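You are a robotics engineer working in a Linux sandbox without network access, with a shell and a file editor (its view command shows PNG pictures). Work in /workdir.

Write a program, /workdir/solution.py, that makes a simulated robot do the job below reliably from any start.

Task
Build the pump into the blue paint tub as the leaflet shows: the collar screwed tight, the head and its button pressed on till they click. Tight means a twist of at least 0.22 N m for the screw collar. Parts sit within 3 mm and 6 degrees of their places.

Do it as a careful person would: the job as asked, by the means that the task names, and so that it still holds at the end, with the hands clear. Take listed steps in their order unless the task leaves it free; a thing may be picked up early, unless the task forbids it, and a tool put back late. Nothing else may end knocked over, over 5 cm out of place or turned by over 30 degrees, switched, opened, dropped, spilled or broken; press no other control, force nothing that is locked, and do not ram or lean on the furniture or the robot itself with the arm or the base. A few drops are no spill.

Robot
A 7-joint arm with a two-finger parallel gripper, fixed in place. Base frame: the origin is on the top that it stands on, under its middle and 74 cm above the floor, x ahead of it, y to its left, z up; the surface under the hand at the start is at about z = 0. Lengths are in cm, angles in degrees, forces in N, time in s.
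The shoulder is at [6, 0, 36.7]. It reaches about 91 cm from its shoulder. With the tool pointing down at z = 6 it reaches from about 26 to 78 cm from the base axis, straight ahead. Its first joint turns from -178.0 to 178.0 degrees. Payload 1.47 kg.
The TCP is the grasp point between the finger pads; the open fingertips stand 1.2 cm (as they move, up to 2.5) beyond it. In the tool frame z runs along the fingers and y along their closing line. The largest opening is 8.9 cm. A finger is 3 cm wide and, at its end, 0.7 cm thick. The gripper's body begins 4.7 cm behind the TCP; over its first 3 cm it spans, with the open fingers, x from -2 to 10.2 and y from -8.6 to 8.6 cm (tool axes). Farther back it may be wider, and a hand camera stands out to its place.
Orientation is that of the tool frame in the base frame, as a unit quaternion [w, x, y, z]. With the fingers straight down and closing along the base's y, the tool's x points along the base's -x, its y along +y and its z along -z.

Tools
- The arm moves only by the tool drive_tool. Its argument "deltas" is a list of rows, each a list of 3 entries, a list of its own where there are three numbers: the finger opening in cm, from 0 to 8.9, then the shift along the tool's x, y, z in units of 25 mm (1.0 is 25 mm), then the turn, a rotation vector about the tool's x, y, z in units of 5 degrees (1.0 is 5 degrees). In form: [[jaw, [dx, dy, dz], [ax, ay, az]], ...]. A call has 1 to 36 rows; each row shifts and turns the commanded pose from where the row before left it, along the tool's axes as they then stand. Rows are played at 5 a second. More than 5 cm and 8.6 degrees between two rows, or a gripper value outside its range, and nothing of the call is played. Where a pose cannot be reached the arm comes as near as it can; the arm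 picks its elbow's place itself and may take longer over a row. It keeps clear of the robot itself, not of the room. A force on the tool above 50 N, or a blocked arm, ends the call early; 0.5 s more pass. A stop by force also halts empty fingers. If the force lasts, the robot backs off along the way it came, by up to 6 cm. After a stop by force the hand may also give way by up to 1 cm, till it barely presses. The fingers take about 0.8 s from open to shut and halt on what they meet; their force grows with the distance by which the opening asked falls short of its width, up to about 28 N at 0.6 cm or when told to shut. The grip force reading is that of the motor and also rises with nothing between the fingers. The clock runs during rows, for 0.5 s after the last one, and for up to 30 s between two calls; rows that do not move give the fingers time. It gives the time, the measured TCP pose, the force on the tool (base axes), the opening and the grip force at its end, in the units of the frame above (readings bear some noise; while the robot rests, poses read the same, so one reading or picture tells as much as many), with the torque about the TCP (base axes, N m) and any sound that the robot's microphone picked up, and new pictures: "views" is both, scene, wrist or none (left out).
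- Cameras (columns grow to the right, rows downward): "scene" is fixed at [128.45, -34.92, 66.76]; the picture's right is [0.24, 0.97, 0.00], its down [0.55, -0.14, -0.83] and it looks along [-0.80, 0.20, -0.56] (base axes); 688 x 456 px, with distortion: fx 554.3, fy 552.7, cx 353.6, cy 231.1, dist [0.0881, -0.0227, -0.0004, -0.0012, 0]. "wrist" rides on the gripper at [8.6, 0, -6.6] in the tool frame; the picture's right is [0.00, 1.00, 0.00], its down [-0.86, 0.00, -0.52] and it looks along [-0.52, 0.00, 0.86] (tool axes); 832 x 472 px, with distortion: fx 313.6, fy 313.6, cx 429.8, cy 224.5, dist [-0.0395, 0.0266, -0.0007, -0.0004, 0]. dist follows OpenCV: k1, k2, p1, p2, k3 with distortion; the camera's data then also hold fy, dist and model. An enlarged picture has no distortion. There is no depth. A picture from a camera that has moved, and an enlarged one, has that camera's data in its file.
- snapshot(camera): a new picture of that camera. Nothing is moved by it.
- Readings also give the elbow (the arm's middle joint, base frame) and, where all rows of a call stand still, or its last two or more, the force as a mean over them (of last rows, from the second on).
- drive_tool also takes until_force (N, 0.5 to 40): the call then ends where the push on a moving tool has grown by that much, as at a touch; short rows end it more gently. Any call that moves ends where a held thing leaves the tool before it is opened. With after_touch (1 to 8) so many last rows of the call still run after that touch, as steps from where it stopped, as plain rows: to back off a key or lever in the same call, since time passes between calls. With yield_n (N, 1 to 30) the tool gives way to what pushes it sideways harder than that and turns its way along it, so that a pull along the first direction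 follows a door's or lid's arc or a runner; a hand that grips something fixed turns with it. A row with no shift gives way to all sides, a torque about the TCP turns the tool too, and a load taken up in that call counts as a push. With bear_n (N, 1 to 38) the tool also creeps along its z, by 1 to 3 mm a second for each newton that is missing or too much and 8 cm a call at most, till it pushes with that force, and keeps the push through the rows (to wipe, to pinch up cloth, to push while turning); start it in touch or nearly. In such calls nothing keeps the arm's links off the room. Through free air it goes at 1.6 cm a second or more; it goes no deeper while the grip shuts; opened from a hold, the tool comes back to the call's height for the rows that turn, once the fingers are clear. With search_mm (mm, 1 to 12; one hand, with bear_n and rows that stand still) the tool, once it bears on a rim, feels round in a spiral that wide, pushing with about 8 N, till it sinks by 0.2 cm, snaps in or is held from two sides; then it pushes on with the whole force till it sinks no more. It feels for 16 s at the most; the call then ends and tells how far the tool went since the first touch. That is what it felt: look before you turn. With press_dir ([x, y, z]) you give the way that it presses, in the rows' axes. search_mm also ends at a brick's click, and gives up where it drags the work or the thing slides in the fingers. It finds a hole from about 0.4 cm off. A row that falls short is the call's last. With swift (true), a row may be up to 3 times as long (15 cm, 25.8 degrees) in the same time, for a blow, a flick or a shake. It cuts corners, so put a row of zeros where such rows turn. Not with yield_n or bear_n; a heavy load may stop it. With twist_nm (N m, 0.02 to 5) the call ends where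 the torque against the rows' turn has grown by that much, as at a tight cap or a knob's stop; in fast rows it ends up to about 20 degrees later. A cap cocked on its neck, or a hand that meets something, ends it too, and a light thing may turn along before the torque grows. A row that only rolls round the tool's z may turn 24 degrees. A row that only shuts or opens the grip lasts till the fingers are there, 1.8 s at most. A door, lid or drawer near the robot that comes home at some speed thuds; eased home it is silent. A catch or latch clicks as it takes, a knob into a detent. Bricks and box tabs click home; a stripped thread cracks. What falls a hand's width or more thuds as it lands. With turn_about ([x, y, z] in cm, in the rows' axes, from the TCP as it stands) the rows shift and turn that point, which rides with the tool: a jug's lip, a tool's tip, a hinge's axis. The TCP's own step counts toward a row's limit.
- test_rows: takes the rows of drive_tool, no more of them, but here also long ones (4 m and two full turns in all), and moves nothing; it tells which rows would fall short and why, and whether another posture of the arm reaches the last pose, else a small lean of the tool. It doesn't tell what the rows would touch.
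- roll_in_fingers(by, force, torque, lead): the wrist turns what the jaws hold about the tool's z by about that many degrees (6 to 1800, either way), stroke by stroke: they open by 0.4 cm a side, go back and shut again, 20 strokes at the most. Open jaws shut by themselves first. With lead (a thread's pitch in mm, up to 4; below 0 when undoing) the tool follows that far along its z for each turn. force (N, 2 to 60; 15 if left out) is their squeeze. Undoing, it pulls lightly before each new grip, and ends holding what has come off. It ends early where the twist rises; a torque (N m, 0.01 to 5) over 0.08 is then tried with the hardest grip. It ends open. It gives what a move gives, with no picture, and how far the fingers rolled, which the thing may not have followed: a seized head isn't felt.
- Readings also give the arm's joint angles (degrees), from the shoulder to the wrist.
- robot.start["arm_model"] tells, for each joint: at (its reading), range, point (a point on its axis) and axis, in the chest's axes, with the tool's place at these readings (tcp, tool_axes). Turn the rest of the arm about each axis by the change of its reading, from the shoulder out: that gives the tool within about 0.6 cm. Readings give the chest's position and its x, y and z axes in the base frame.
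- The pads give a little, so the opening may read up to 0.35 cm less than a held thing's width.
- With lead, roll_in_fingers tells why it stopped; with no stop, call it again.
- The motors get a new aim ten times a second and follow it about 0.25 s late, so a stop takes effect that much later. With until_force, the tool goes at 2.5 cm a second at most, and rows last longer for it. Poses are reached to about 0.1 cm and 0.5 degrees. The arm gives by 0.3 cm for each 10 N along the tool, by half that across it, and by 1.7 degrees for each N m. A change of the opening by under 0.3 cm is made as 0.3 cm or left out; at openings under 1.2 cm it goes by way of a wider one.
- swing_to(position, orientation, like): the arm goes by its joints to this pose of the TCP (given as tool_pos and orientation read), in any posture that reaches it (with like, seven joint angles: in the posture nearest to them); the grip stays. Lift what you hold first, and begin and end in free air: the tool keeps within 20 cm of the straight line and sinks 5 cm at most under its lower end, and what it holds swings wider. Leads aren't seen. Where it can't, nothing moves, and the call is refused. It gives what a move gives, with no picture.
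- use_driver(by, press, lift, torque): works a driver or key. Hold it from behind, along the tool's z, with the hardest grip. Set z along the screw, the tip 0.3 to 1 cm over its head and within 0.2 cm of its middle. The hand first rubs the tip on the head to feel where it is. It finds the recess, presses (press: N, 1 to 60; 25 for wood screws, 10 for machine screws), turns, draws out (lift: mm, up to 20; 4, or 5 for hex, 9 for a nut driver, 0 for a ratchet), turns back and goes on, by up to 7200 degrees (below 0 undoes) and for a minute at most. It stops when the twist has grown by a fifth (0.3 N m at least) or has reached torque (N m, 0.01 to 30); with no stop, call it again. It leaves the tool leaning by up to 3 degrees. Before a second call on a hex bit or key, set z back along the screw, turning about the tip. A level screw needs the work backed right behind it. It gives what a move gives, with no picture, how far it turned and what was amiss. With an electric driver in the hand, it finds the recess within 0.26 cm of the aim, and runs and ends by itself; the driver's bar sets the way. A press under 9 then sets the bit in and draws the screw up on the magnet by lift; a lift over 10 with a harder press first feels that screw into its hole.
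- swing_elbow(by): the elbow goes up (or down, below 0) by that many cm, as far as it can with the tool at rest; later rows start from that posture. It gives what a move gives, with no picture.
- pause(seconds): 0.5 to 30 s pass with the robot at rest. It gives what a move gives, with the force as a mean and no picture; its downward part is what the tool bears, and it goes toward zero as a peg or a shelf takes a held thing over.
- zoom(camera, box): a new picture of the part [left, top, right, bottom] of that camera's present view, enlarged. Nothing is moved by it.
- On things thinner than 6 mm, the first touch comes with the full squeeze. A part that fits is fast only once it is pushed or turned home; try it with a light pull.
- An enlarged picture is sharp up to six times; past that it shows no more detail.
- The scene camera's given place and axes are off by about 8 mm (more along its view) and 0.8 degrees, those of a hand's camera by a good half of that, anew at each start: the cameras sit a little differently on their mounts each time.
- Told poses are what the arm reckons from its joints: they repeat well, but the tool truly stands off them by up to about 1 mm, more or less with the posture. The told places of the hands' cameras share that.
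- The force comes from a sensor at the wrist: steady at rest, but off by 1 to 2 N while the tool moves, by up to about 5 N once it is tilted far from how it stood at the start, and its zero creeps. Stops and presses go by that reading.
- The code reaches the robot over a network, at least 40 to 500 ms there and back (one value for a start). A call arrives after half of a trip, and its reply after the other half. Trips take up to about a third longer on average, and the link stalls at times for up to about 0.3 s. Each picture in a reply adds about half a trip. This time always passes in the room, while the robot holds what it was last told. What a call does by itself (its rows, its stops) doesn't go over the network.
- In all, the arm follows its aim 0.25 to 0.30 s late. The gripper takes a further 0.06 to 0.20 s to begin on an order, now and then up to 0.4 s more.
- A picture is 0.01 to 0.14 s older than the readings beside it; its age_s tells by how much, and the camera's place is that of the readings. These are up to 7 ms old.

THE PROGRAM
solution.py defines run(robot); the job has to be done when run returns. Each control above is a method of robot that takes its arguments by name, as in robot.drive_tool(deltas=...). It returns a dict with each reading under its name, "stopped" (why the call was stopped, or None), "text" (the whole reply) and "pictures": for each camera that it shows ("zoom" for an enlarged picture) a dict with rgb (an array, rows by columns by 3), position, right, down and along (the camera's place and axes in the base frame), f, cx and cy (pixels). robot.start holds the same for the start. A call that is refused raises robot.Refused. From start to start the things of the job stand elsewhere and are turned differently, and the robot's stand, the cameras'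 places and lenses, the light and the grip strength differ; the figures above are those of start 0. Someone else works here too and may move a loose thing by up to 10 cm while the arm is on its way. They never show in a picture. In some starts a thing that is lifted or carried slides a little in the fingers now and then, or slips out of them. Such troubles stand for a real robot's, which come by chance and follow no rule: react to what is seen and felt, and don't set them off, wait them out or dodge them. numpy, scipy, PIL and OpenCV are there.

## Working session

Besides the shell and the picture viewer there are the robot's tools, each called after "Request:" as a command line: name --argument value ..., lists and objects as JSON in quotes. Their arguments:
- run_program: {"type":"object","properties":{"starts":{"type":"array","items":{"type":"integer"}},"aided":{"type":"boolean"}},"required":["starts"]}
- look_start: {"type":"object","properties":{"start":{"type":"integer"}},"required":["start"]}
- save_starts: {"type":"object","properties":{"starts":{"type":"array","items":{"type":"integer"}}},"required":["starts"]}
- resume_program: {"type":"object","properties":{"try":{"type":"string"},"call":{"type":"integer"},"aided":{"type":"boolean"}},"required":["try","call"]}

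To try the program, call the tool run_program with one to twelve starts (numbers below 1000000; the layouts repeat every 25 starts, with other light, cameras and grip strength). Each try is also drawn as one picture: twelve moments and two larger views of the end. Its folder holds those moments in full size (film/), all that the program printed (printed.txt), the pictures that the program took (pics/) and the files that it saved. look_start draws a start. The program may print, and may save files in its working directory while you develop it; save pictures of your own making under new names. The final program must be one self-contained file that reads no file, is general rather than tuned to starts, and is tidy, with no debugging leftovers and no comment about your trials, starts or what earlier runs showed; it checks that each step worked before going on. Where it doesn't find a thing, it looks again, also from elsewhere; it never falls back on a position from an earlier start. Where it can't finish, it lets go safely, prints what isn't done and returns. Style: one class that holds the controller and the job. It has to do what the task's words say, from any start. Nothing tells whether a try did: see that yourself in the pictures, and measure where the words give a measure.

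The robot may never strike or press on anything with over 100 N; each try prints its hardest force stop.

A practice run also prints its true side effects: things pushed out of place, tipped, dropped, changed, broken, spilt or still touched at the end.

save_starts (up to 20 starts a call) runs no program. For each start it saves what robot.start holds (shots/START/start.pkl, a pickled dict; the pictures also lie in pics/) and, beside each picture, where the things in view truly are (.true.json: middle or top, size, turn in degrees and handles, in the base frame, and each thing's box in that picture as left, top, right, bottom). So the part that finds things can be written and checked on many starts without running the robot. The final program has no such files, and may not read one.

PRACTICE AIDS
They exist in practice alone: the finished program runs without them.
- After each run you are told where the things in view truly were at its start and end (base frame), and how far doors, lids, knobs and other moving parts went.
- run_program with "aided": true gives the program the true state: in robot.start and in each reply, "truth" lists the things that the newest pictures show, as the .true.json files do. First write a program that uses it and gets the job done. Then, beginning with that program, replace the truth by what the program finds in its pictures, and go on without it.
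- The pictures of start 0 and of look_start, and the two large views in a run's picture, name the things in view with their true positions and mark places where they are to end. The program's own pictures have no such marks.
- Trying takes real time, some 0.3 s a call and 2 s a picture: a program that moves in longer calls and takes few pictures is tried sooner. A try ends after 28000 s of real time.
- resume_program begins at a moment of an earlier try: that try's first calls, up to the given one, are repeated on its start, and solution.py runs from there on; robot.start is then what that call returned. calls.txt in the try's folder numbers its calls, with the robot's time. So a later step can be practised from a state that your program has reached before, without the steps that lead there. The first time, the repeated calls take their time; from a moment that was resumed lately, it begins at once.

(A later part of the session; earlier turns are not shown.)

```bash
cd /workdir && sed -n 900,1390p dev/final_out.py
```

```text
        def face(across, up):
            return np.stack(np.broadcast_arrays(across, -9.65 + 0.498 * up, 0.3 + 0.867 * up), -1).reshape(-1, 3)

        def border(out):
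            return np.vstack([face(np.linspace(-19, 19, 8), np.array([[-out], [30.2 + out]])),
                              face(np.array([[-21 - out], [21 + out]]), np.linspace(2, 28, 6))])

        frames, prints = guess[None], face(np.array([-15.1, 5.2, 13.4, 16.8]), np.array([23.5, 3.5, 4.8, 4.8]))
        for span, step, turn, notch in spans:
            shifts, turns = np.arange(-span, span + 0.01, step), np.arange(-turn, turn + 0.01, notch)
            x, y, yaw = grid(shifts, shifts, turns)
            frames = (frames[:, None] @ pose(np.c_[x, y, 0 * x], np.outer(yaw, UP))).reshape(-1, 4, 4)
            score = np.zeros(len(frames))
            for view in views:
                eye, blur = self.lens(view)[:3, 3], 0.3 * step * self.scale(view, guess[:3, 3] + 13 * UP)
                facing = ((eye - frames[:, :3, 3]) * (frames[:, :3, :3] @ [0, -0.867, 0.498])).sum(1) > 20
                inset = max(0.3, 0.6 * step)
                for colour, points, weight in (("paper", border(-inset), 1), ("paper", border(inset), -1),
                                               ("blue", prints, 0.7 * (step > 0.9))):
                    layer = cv2.GaussianBlur(self.likeness(view, colour), (0, 0), np.clip(blur, 0.5, 12))
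                    pixels = self.project(view, moved(frames, points))
                    columns, rows = np.moveaxis(np.clip(pixels, 0, np.array(layer.shape[::-1]) - 1).astype(int), -1, 0)
                    score += weight * facing * ((layer[rows, columns] - 0.5) * self.within(view, pixels)).mean(1)
            frames, best = frames[np.argsort(-score)[:6]], score.max()
        return best, frames[0]

    # Planning grips

    @staticmethod
    def pad_places(name, lean, limits):
        """For a lean of the tool on a part: places of the tool in the part's frame, and how well each grips.

        limits holds the heights on the part between which the fingers stay, and the least merit of a grip.
        """
        width, (bottom, top) = GRIPS[name][:2]
        tip, turn = fingertip(width), hand_frame(0, lean)[:3, :3]
        out, up = np.meshgrid(np.arange(-1.5, 1.51, 0.1), np.arange(bottom - 1.5, top + 1.5, 0.05))
        places = np.c_[out.ravel(), 0 * out.ravel(), up.ravel()] - turn[:, 2] * (tip - 1)
        line = np.outer(np.linspace(bottom, top, 15), UP)
        x, _, z = np.moveaxis((line - places[:, None]) @ turn, 2, 0)
        inset = np.minimum(1.5 - abs(x), 1.85 - abs(z - tip + 2))
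        contact = (np.clip(inset, 0, 0.5) / 0.5).mean(1) * (top - bottom)
        merit = contact / min(top - bottom, 2.2)
        merit = np.minimum(merit, 0.9 + 0.1 * merit) + 0.03 * inset.max(1).clip(0, 1.5) - 0.02 * abs(x).min(1)
        corners = places[:, None] + np.array([[-1.5, 0, tip], [1.5, 0, tip], [-1.5, 0, -2], [1.5, 0, -2]]) @ turn.T
        rim = np.stack([(np.array([side, 0, limits[1]]) - places) @ turn for side in np.linspace(-1.6, 1.6, 5)], 1)
        clear = ~np.any((abs(rim[..., 0]) < 1.5) & (rim[..., 2] < tip), 1) | (limits[1] > 50)
        good = (corners[..., 2].min(1) >= limits[0]) & clear & (merit > limits[2])
        merit += 0.01 * places[:, 2] * (1 if limits[1] < 50 else -1)
        return places[good], corners[good], merit[good]

    @staticmethod
    def past_spout(grips):
        """Whether the fingers, with the tool at these poses in the head's frame, shut past its spout."""
        x, y, z = np.moveaxis(moved(np.linalg.inv(grips), np.linspace([1.9, 0, 2.45], [7, 0, 2.1], 18)), -1, 0)
        beside = np.hypot(np.maximum(abs(x) - 1.5, 0), np.maximum(z - fingertip(GRIPS["head"][0]), 0)) > 0.62
        return np.all(beside | (abs(y) < 1.2) | (abs(y) > 5), -1)

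    def grips(self, name, limits, step):
        """Ways to grip a part where it lies: the tool in the part's frame, and a cost for each."""
        part, found, costs = self.things[name], [], []
        angles = np.arange(0, 360, step)
        for lean in np.arange(-180, 180, 10):
            tools = part @ spin(angles) @ hand_frame(0, lean)
            turns = list(spin(angles)[(abs(tools[:, 2, 1]) < 0.14) & (tools[:, 2, 2] < -0.4)])
            places, corners, merit = self.pad_places(name, lean, limits) if turns else ([], [], [])
            for turn in turns if len(places) else []:
                lowest = (corners @ (part @ turn)[2, :3]).min(1) + part[2, 3]
                clear = self.past_spout(turn @ hand_frame(0, lean, places)) if name == "head" else True
                options = [np.where(clear & (lowest > floor + 0.15), merit, -1) for floor in (0, PLATE, 2.2)]
                if name in ("barrel", "piston"):
                    ends = np.percentile(places[:, 2], [15, 40]), np.percentile(places[:, 2], [60, 85])
                    options += [np.where(places[:, 2] < end, options[0], -1) for end in ends[0]]
                    options += [np.where(places[:, 2] > end, options[0], -1) for end in ends[1]]
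                for best in {option.argmax() for option in options if option.max() > 0}:
                    found.append(turn @ hand_frame(0, lean, places[best]))
                    costs.append(3 * (1.1 - merit[best]) + (lean_of(part @ found[-1]) / 50 - 3.6) ** 2)
        return np.array(found).reshape(-1, 4, 4), np.array(costs)

    def rate(self, frames, opening, rise, skip=()):
        """For tool poses that are entered from rise above: the posture up there, and a cost (infinite if unfit)."""
        gap = np.min([self.hand_room(raised(frames, rise * k), opening, skip) for k in (0, 0.1, 0.25, 0.5, 1)], 0)
        cost = np.where(gap > 0.1, 0.25 / (gap.clip(0.1, 1.5)), np.inf)
        angles, free = np.zeros((len(frames), 7)), np.isfinite(cost)
        if free.any():
            below, strain = self.postures(frames[free])
            angles[free], more = self.postures(raised(frames[free], rise), below)
            clear = np.minimum(self.arm_room(below), self.arm_room(angles[free])) > 0.5
            cost[free] += np.where(clear, np.maximum(strain, more), np.inf)
        return angles, cost

    @staticmethod
    def repeats(frames, tried):
        """For each tool pose, how many of those tried before are turned much like it."""
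        return sum(np.linalg.norm(turn_between(frames, each), axis=1) < 25 for each in tried)

    @staticmethod
    def release_height(name, grip):
        """How high a part's origin is when it is let go: on its seat, or as near as the fingers can take it."""
        seat, rim, _ = LEVELS[name]
        tip = fingertip(GRIPS[name][0])
        return max(seat, rim + 0.25 - moved(grip, np.array([[1.5, 0, tip], [-1.5, 0, tip]]))[:, 2].min())

    def ways_in(self, name, grip):
        """For a grip on a part: tool poses that hold it over the tub, their postures and their costs."""
        height, hover = self.release_height(name, grip), LEVELS[name][2] + HOVER
        yaws = np.array([self.label]) if name == "head" else np.arange(0, 360, 15.0)
        frames = pose(self.things["tub"][:3, 3] * [1, 1, 0] + height * UP) @ spin(yaws) @ grip
        angles, cost = self.rate(frames, GRIPS[name][0] + SPREAD, hover - height)
        sight = unit((self.lens(self.cameras["scene"])[:3, 3] - frames[:, :3, 3]) * [1, 1, 0])
        _, across, behind = np.einsum("ni,nij->jn", -sight, frames[:, :3, :3])
        cost += 0.4 * abs(across) + 1.5 * np.maximum(behind - 0.3, 0) + np.maximum(-frames[:, 2, 0], 0)
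        cost += 0.5 * (self.hand_room(frames, 0, self.built) < 3)
        return raised(frames, hover - height), angles, cost + (lean_of(grip) / 70 - 2.57) ** 2 * (name != "barrel")

    def free_spots(self):
        """Three places on the table, within easy reach, that have the most room round them."""
        spots, reach = self.table, np.linalg.norm(self.table, axis=1)
        gaps = {name: self.distance(self.shape_of(name), spots + 2 * UP) for name in self.things if name != self.held}
        room = np.min([gap - 6 * (name in ("tub", "leaflet", "wall", "stand")) for name, gap in gaps.items()], 0)
        merit = np.minimum(room, 11) - (abs(reach - 49) / 14) ** 3 - np.maximum(abs(heading(spots)) - 80, 0)
        chosen = []
        for _ in range(3):
            chosen.append(spots[merit.argmax()])
            merit -= 10 * (np.linalg.norm(spots - chosen[-1], axis=1) < 6)
        return np.array(chosen)

    @staticmethod
    def astray(name, parts):
        """A cost for setting a part down in these poses: none if it stands as it should, some if on the way to that."""
        lean = lean_of(parts)
        if name in ("ball", "spring", "sleeve"):
            return np.minimum(lean, 180 - lean) / 8 * (name != "ball")
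        if name == "head":  # from a slant it falls any way; laid on its side, it stays
            return np.where(lean < 20, lean, 60 + abs(lean - 80) + 90 * abs(parts[..., 2, 0])) / 8
        return abs(lean - LOOKS[name][2][0]) / 8

    def ways_down(self, name, grip, spots):
        """For a grip on a part: tool poses over free spots that set it down as upright as may be, and so on."""
        parts = hand_frame(*grid(np.arange(0, 360, 30), TILTS)) @ np.linalg.inv(grip)
        parts[:, :3, 3] -= moved(parts, self.middle(SHAPES[name])[0])[:, 0]
        parts = raised(parts, -np.array([self.lowest(name, part) for part in parts]))
        parts = (pose(spots)[:, None] @ parts).reshape(-1, 4, 4)
        frames = parts @ grip
        angles, cost = self.rate(raised(frames, 0.1), GRIPS[name][0] + SPREAD, RISE, [name])
        cost += np.where(self.part_room(name, raised(parts, 0.2)) > 1, 0, np.inf)
        if name == "barrel":
            again = parts @ hand_frame(0, 80, (1, 0, 11))
            again[:, :3, :3] = hand_frame(heading(parts[:, :3, 2]), 0)[:, :3, :3]
            again[:, 2, 3] = 3.5
            cost += self.rate(again, GRIPS[name][0] + SPREAD, RISE, [name])[1]
        return raised(frames, RISE), angles, cost + self.astray(name, parts)

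    def plan(self, name, direct, step=15, rolls=(0,)):
        """The best grip on a loose part in which it can go straight to the tub, or else to a free spot; if any.

        It is given as the part's pose, the tool's pose in its frame at the pick and once it is held, and the posture
        over it. The grips tried lie step degrees apart, and lean sideways by the angles in rolls.
        """
        _, _, (lowest, highest), for_tub = GRIPS[name]
        ends = [pose()] + [pose(2 * self.middle(SHAPES[name])[0], (180, 0, 0))] * (name in ("spring", "sleeve"))
        limits = (for_tub, highest, 0.6 if name == "head" else 0.2) if direct else (lowest, highest, 0.1)
        spots, options, lying = None if direct else self.free_spots(), [], self.things[name]
        for end in ends:
            self.things[name] = lying @ end
            options += self.options(name, limits, step, rolls, spots)
        self.things[name] = lying
        return min(options, key=lambda option: option[0])[1:] if options else None

    def in_the_way(self, name):
        """The loose neighbours of a part, nearest first, without which it could be gripped."""
        loose = [other for other in STEPS if other in self.things and other not in (*self.built, name)]
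        gaps = {other: self.distance(self.shape_of(name), self.centre_of(other)) for other in loose}
        for other in sorted(loose, key=gaps.get)[:3]:
            frame = self.things.pop(other)
            freed = gaps[other] < 20 and (self.plan(name, True) or self.plan(name, False, *CRAMPED))
            self.things[other] = frame
            if freed:
                yield other

    def options(self, name, limits, step, rolls, spots):
        """Grips that can be reached and then taken on to the tub, or to one of the spots; each with its cost first."""
        part, width = self.things[name], GRIPS[name][0]
        grips, cost = self.grips(name, limits, step)
        if not len(grips):
            return []
        pad = (fingertip(width) - 0.7) * UP
        picks = np.concatenate([grips @ pose(pad, (roll, 0, 0)) @ pose(-pad) for roll in rolls])
        angles, more = self.rate(part @ picks, width + SPREAD, RISE)
        cost = more + np.add.outer(np.abs(rolls) / 10, cost).ravel()
        repeats = self.repeats(part @ picks, self.tried)
        cost += np.where((repeats > 2) & (spots is None), np.inf, 1.5 * repeats)
        astray = self.astray(name, hand_frame(0, TILTS)[:, None] @ np.linalg.inv(grips)).min(0)
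        least, options, onward = cost + np.tile(astray, len(rolls)) * (spots is not None), [], {}
        for index in np.argsort(least)[:np.isfinite(cost).sum()]:
            grip = grips[index % len(grips)]
            kind = tuple((grip if name == "head" else grip[2]).ravel().round(2))
            if options and (least[index] > min(option[0] for option in options) or len(onward) > 12):
                break
            if kind not in onward:
                ways = self.ways_in(name, grip) if spots is None else self.ways_down(name, grip, spots)
                onward[kind] = ways[2].min()
            if np.isfinite(onward[kind]):
                options.append((cost[index] + onward[kind], part, picks[index], grip, angles[index]))
        return options

    # Looking

    def hand_shape(self):
        """The fingers and the gripper's body where they are now, as far as they hide things."""
        half = (GRIPS[self.held][0] if self.held else self.reading["gripper_width"]) / 2
        tip = fingertip(2 * half)
        finger = prism([(half, tip - 7), (half + 4.2, tip - 7), (half + 0.75, tip), (half, tip)], 1.55)
        return self.placed([finger, dict(finger, frame=spin(180)), slab(3.8, -6, 6, -24, -4.7)], self.tool)

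    def zoom_on(self, camera, point, radius):
        """An enlarged picture of what lies within a radius of a point."""
        whole = self.cameras[camera]
        if camera == "wrist":
            whole = dict(whole, told=self.tool @ whole["told"])
        size = np.array(whole["rgb"].shape[1::-1])
        half = size * np.clip(radius * self.scale(whole, point) / size[1], 1 / 12, 1 / 2)
        centre = np.clip(self.project(whole, point), half, size - half)
        reply = self.robot.zoom(camera=camera, box=np.r_[centre - half, centre + half].round().astype(int).tolist())
        return dict(self.view_of(camera, reply["pictures"]["zoom"]), hand=self.hand_shape())

    def both_views(self, point, radius):
        return [self.zoom_on("wrist", point, radius), self.zoom_on("scene", point, radius + 2.5)]

    def look_at(self, point, radius, distance, slant=0, side=None, yaw=None, skip=()):
        """Takes the hand's camera to a distance from a point and gives its picture of it.

        As far as the arm and the room allow, it looks from slant off the vertical, from the heading side, and with
        the hand turned to yaw. Things other than those in skip are kept out of the line of sight.
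        """
        mount = self.cameras["wrist"]["told"] @ self.mounts["wrist"]
        yaws, tilts = grid(np.arange(0, 360, 20), np.arange(-32, 77, 12))
        frames = hand_frame(yaws, tilts)
        outward = -frames[:, :3, :3] @ mount[:3, :3] @ unit(np.array([0, -0.27, 1]))
        eyes = point + distance * outward
        frames[:, :3, 3] = eyes - frames[:, :3, :3] @ mount[:3, 3]
        angles, cost = self.rate(frames, self.opening, 0)
        cost += ((np.degrees(np.arccos(outward[:, 2])) - slant) / 12) ** 2 + abs(angles - self.angles).max(1) / 150
        cost += 20 * self.blocked(self.screens(*skip, self.held), point, eyes)
        cost += np.where(self.hand_room(frames, self.opening) > 2.5, 0, np.inf)
        cost += 0 if side is None else (wrapped(heading(outward) - side) / 30) ** 2
        cost += 0 if yaw is None else (wrapped(yaws - yaw) / 20) ** 2
        self.travel_to_best(frames, angles, cost)
        return self.zoom_on("wrist", point, radius)

    def sweep(self, around, radius, slant=0):
        """Pictures that between them show the table within a radius of a point, as far as the arm reaches."""
        x, y = grid(np.arange(-12, 97, 6.0), np.arange(-96, 97, 6.0))
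        spots = np.c_[x, y, 0 * x + 1.5]
        free = self.room(spots[:, None], 0.0, (*STEPS, *RACKS)) > 1
        spots = spots[free & (abs(np.hypot(x, y) - 57) < 41) & (np.hypot(x - around[0], y - around[1]) < radius)]
        views = []
        for _ in range(14):
            apart = np.linalg.norm(spots[:, None] - spots, axis=2)
            crowd = (apart < 24).sum(1)
            if crowd.max(initial=0) < (3 if views else 1):
                break
            aim = (crowd - 0.02 * (apart * (apart < 24)).sum(1) / crowd).argmax()
            seen = apart[aim] < 9
            with contextlib.suppress(Setback):
                views.append(self.look_at(spots[aim], 22, 52, slant, skip=STEPS))
                eye = self.lens(views[-1])[:3, 3]
                seen |= self.sees(views[-1], spots, 12) & ~self.blocked(self.screens(*STEPS, *RACKS), spots, eye)
            spots = spots[~seen]
        return views

    def find_tub(self):
        """Finds the tub and the leaflet roughly; where the arm hides them, it is drawn in and turned aside."""
        start, best = self.angles, 0.0
        for turn in (None, 0, 35, -35, 70, -70):
            if turn is not None:
                goal = np.r_[start[0] + turn, DRAWN_IN, start[6]]
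                with contextlib.suppress(Setback):
                    self.travel(self.chain(goal[None])[0][0], goal)
            views = [self.zoom_on(camera, 0 * UP, 1000) for camera in ("scene", "wrist")[:1 if turn is None else 2]]
            known, self.things = self.things, {name: self.things[name] for name in ("stand", "column")}
            tubs, self.things = self.find("tub", views), known
            if tubs and tubs[0][0] > 0.6:
                spans = [(60, 4, 180, 10), (4, 1.5, 9, 3), (1.5, 0.5, 3, 1)]
                score, leaflet = self.find_leaflet(views, tubs[0][1], spans)
                if score > best:
                    best = score
                    self.things.update(tub=tubs[0][1], leaflet=leaflet, wall=leaflet)
                if score > 0.3:
                    break
        if "tub" not in self.things:
            raise Setback("the tub was not found")

    def tune_cameras(self):
        """Corrects the cameras' mounts, and the tub's place, by pictures of the tub from all round."""
        shape, tub = SHAPES["tub"], self.things["tub"]
        middle = tub[:3, 3] + 8 * UP
        views = [self.look_at(middle, 9, distance, slant, yaw=heading(middle) + turn, skip=["tub"])
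                 for turn, slant, distance in ((-120, 0, 36), (-60, 25, 30), (0, 10, 40), (60, 25, 30), (120, 0, 36))]
        tub = self.fit(shape, tub, views, [3, 3, 0, 0, 0, 0], 4)
        for _ in range(2):
            tub = self.fit(shape, tub, views, [2, 2, 0.15, 0, 0, 0], 2, mount_play=[0.5] * 6)
        if min(self.support(shape, tub, [view]) for view in views) < 0.3:
            self.mounts["wrist"] = pose()
            raise Setback("the tub did not look the same from all sides")
        self.things["tub"] = tub
        scene = self.zoom_on("scene", middle, 12)
        for slack in (3, 0.5):
            self.fit(shape, tub, [scene], [0] * 6, slack, mount_play=[0.8, 0.8, 1.2, 0.6, 0.6, 0.6])

    def survey(self):
        """Finds the tub and the leaflet, tunes the cameras, and maps the table."""
        self.find_tub()
        self.tune_cameras()
        self.overviews = self.sweep(self.things["tub"][:3, 3], 54)
        leaflet = self.find_leaflet(self.overviews, self.things["leaflet"], [(5, 1, 4, 2), (1, 0.25, 1.5, 0.5)])[1]
        self.things.update(leaflet=leaflet, wall=leaflet)
        for name in LOOKS:
            found = self.find(name, self.overviews) if name != "tub" else None
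            if found and found[0][0] > 0.6:
                self.things[name] = found[0][1]
        self.table = self.bare_table()

    def bare_table(self):
        """Places all over the table, as far as the overviews show it, that are well inside its edges."""
        x, y = grid(np.arange(-12, 97, 2.5), np.arange(-96, 97, 2.5))
        spots, votes = np.c_[x, y, 0 * x], 0.0
        for view in self.overviews:
            shown = self.sees(view, spots) & ~self.blocked(self.screens(), spots, self.lens(view)[:3, 3])
            votes += shown * (self.sample(self.ground(view), self.project(view, spots[None]))[0] - 0.5)
        corners = [self.skin(piece, 8).reshape(-1, 3) for piece in self.screens("stand", "ball", "spring")]
        hull = cv2.convexHull(np.vstack(corners)[:, :2].astype(np.float32))
        table = (votes > 0) | np.array([cv2.pointPolygonTest(hull, (x, y), False) > 0 for x, y, _ in spots])
        table = cv2.medianBlur(table.reshape(len(set(y)), -1).astype(np.uint8), 3)
        return spots[cv2.distanceTransform(table, cv2.DIST_L2, 5).ravel() * 2.5 > 12]

    def refresh(self, view, skip):
        """Brings the map up to date on the loose things that have come into a picture or have moved in it."""
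        for name in LOOKS:
            if name in self.built or name in (skip, "ball"):
                continue
            known = name in self.things and self.sees(view, self.centre_of(name))
            if not known or self.support(SHAPES[name], self.things[name], [view], self.screens(name)) < 0.25:
                found = self.find(name, [view])
                if found and found[0][0] > (0.85 if known else 1.0):
                    self.things[name] = found[0][1]

    def searches(self, name):
        """Sets of pictures in which to seek a part: first where it was last, then ever farther afield."""
        tub = self.things["tub"][:3, 3]
        if name in self.things:
            self.lost[name] = self.centre_of(name)
            self.things.pop(name)
        last = self.lost.get(name, tub) * [1, 1, 0]
        if name in self.lost:
            with contextlib.suppress(Setback):
                view = self.look_at(last, 15, 38, skip=STEPS)
                self.refresh(view, name)
                yield [view]
            yield self.sweep(last, 25)
        yield self.sweep(tub, 54, 20)
        yield self.sweep(tub, 90)

    def locate(self, name):
        """Finds a loose part and takes its pose from close by."""
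        size = self.middle(SHAPES[name])[1]
        for views in self.searches(name):
            visited = []
            for score, guess in self.find(name, views):
                centre = self.centre_of(name, guess)
                if score < 0.45 or len(visited) > 3 or any(np.linalg.norm(centre - other) < 3 for other in visited):
                    continue
                visited.append(centre)
                with contextlib.suppress(Setback):
                    close = self.look_at(centre, size + 2.5, 20 + size, 32)
                    others = [view for view in views if self.sees(view, centre)]
                    rough = self.find(name, [close], [guess])[:3]
                    found = [self.pin_down(name, frame, close, others) for _, frame in rough]
                    frame, shown = max(found, key=lambda each: each[1])
                    if shown > 0.55 + 0.5 * self.doubt(name, frame, [close]):
                        self.things[name], self.sights = frame, [close, *others]
                        return
        raise Setback(f"the {name} was not found")

    def measure(self, shape, frame, views, play, slack, screens, axes=np.eye(3)):
        """Fits a shape to those of the views that show it; gives its pose and the best view's support."""
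        fitted = self.fit(shape, frame, views, play, slack, screens, axes)
        supports = [self.support(shape, fitted, [view], screens) for view in views]
        if len(views) > 1 and min(supports) < 0.3:
            options = [self.measure(shape, frame, [view], play, slack, screens, axes) for view in views]
            return max(options, key=lambda option: option[1])
        return fitted, max(supports)

    def measure_part(self, name, frame, views, play, slack):
        """Fits a part to the views; the head also at other turns about its axis, till its spout fits too."""
        shape, screens, best = SHAPES[name], self.screens(name), (-1.0, None, 0.0)
        if name != "head":
            return self.measure(shape, frame, views, play, slack, screens)
        for turn in sorted(np.arange(-180, 180, 4.0), key=abs):
            if best[0] < max(0.45, 0.7 - abs(turn) / 100):
                fitted, shown = self.measure(shape, frame @ spin(turn), views, play, slack, screens)
                hiding = screens + self.placed(shape[:1], fitted)
                spout = max(self.support(shape[1:], fitted, [view], hiding) for view in views)
                best = max(best, (min(shown, spout) - abs(turn) / 1000, fitted, shown), key=lambda each: each[0])
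        return best[1:]

    def shift_stack(self, shift):
        for name in self.built:
            self.things[name] = pose(shift * [1, 1, 0]) @ self.things[name]

    def measure_stack(self, views, slack):
        """The shift of the tub, with what is built into it, from where the map has it; and the support for that."""
        shape = [piece for name in self.built if name not in IN_BORE for piece in self.shape_of(name)]
        frame, shown = self.measure(shape, pose(), views, [0.5, 0.5, 0, 0, 0, 0], slack, self.screens(*self.built))
        return frame[:3, 3], shown

    def follow_tub(self):
        """Makes sure by the scene camera that the tub still stands where it did, and finds it anew if not."""
        tub = self.things["tub"][:3, 3]
        shift, shown = self.measure_stack([self.zoom_on("scene", tub + 10 * UP, 12)], 0.6)
        if shown > 0.3 and abs(shift).max() < 0.5:
            return
        for distance, radius, slant in ((45, 20, 0), (34, 11, 25), (52, 30, 15), (34, 11, 25)):
            view = self.look_at(self.things["tub"][:3, 3] + 9 * UP, radius, distance, slant, skip=[*STEPS, "tub"])
            shift, shown = self.measure_stack([view], 1.0)
            if shown > 0.45:
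                self.shift_stack(shift)
                return
            stack = {name: self.things.pop(name) for name in self.built}
            found = self.find("tub", [view])
            self.things.update(stack)
            if found and found[0][0] > 0.5:
                self.shift_stack(found[0][1][:3, 3] - self.things["tub"][:3, 3])
        raise Setback("the tub is not where it was")

    def label_heading(self):
        """The heading of the middle of the tub's label, from where its white meets the tub's blue."""
        tub, angles = self.things["tub"][:3, 3], np.arange(0, 360, 0.5)
        wall = tub + 7 * level(angles) + np.arange(4.5, 9.6, 0.5)[:, None, None] * UP
        covered = abs(wrapped(angles[:, None] - angles)) < LABEL_HALF
        votes, weights = np.zeros(len(angles)), np.zeros(len(angles))
        view = self.zoom_on("scene", tub + 7 * UP, 9)
        for looks in range(5):
            eye = self.lens(view)[:3, 3]
            hidden = self.blocked([*self.screens("tub"), *view["hand"]], wall.reshape(-1, 3), eye)
            weight = np.clip((unit(eye - wall) * level(angles)).sum(2) - 0.25, 0, 1) * self.scale(view, tub + 7 * UP)
            weight *= ~hidden.reshape(weight.shape) & self.sees(view, wall)
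            votes += (weight * (1 - 2 * self.sample(self.likeness(view, "blue"), self.project(view, wall)))).sum(0)
            weights += weight.sum(0)
            score = covered @ (votes / np.maximum(weights, 20))
            middle = heading(level(angles[score > score.max() - 0.5]).sum(0))
            if looks > 1 and score.max() - score[abs(wrapped(angles - middle)) > 4].max() > 4:
                return middle
            side = middle + (-1) ** looks * LABEL_HALF
            view = self.look_at(tub + 7 * UP + 4 * level(side), 9, 28, 50, side, skip=["tub"])
        raise Setback("the label's ends were not seen")

    def in_bore(self, name):
        """Looks down the barrel, whose bottom is black: the ball shows as a grey disc, the spring as a grey ring."""
        view = self.look_at(self.things["barrel"][:3, 3] * [1, 1, 0] + MOUTH * UP, 2.5, 18, skip=[*STEPS, "tub"])
        barrel, shown = self.measure(SHAPES["barrel"], self.things["barrel"], [view], [0.3, 0.3, 0.05, 0, 0, 0], 0.6,
                                     self.shape_of("tub"))

        def lightness(radii, height):
            rings = barrel[:3, 3] * [1, 1, 0] + np.multiply.outer(radii, level(np.arange(0, 360, 10.0))) + height * UP
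            return np.median(self.sample(view["rgb"], self.project(view, rings)).mean(2))

        radii, height = IN_BORE[name]
        share = lightness(radii, height) / lightness([1.7], MOUTH)
        return shown > 0.5 and 0.16 < share < 0.6

    def seated(self, name, height):
        """Looks whether a part sits on the tub's axis, upright and at a height; if so, notes its pose."""
        axis = self.things["barrel" if "barrel" in self.built else "tub"][:3, 3] * [1, 1, 0]
        frame = guess = pose(axis + (height + self.things["tub"][2, 3]) * UP) @ spin(self.label)
        if name in IN_BORE:
            there = self.in_bore(name)
        else:
            point = axis + (height + self.top_of(name) - 1) * UP
            views = self.both_views(point, 5)
            frame, shown = self.measure_part(name, guess, views, [0.2, 0.2, 0.3, 3, 3, 8 * (name == "head")], 0.4)
            off = frame[:3, 3] - guess[:3, 3]
            there = np.hypot(*off[:2]) < 0.45 and -0.4 < off[2] < 0.5 and lean_of(frame) < 7
            there = there and shown > 0.6 and self.coloured(name, frame, views) > 0.3
        if there:
            self.things[name] = frame
        return there

    def in_place(self, name, heights):
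        """Whether a part sits on the tub at one of some heights, as seen from here or else from two other sides."""
        for slant in (None, 35, 50):
```

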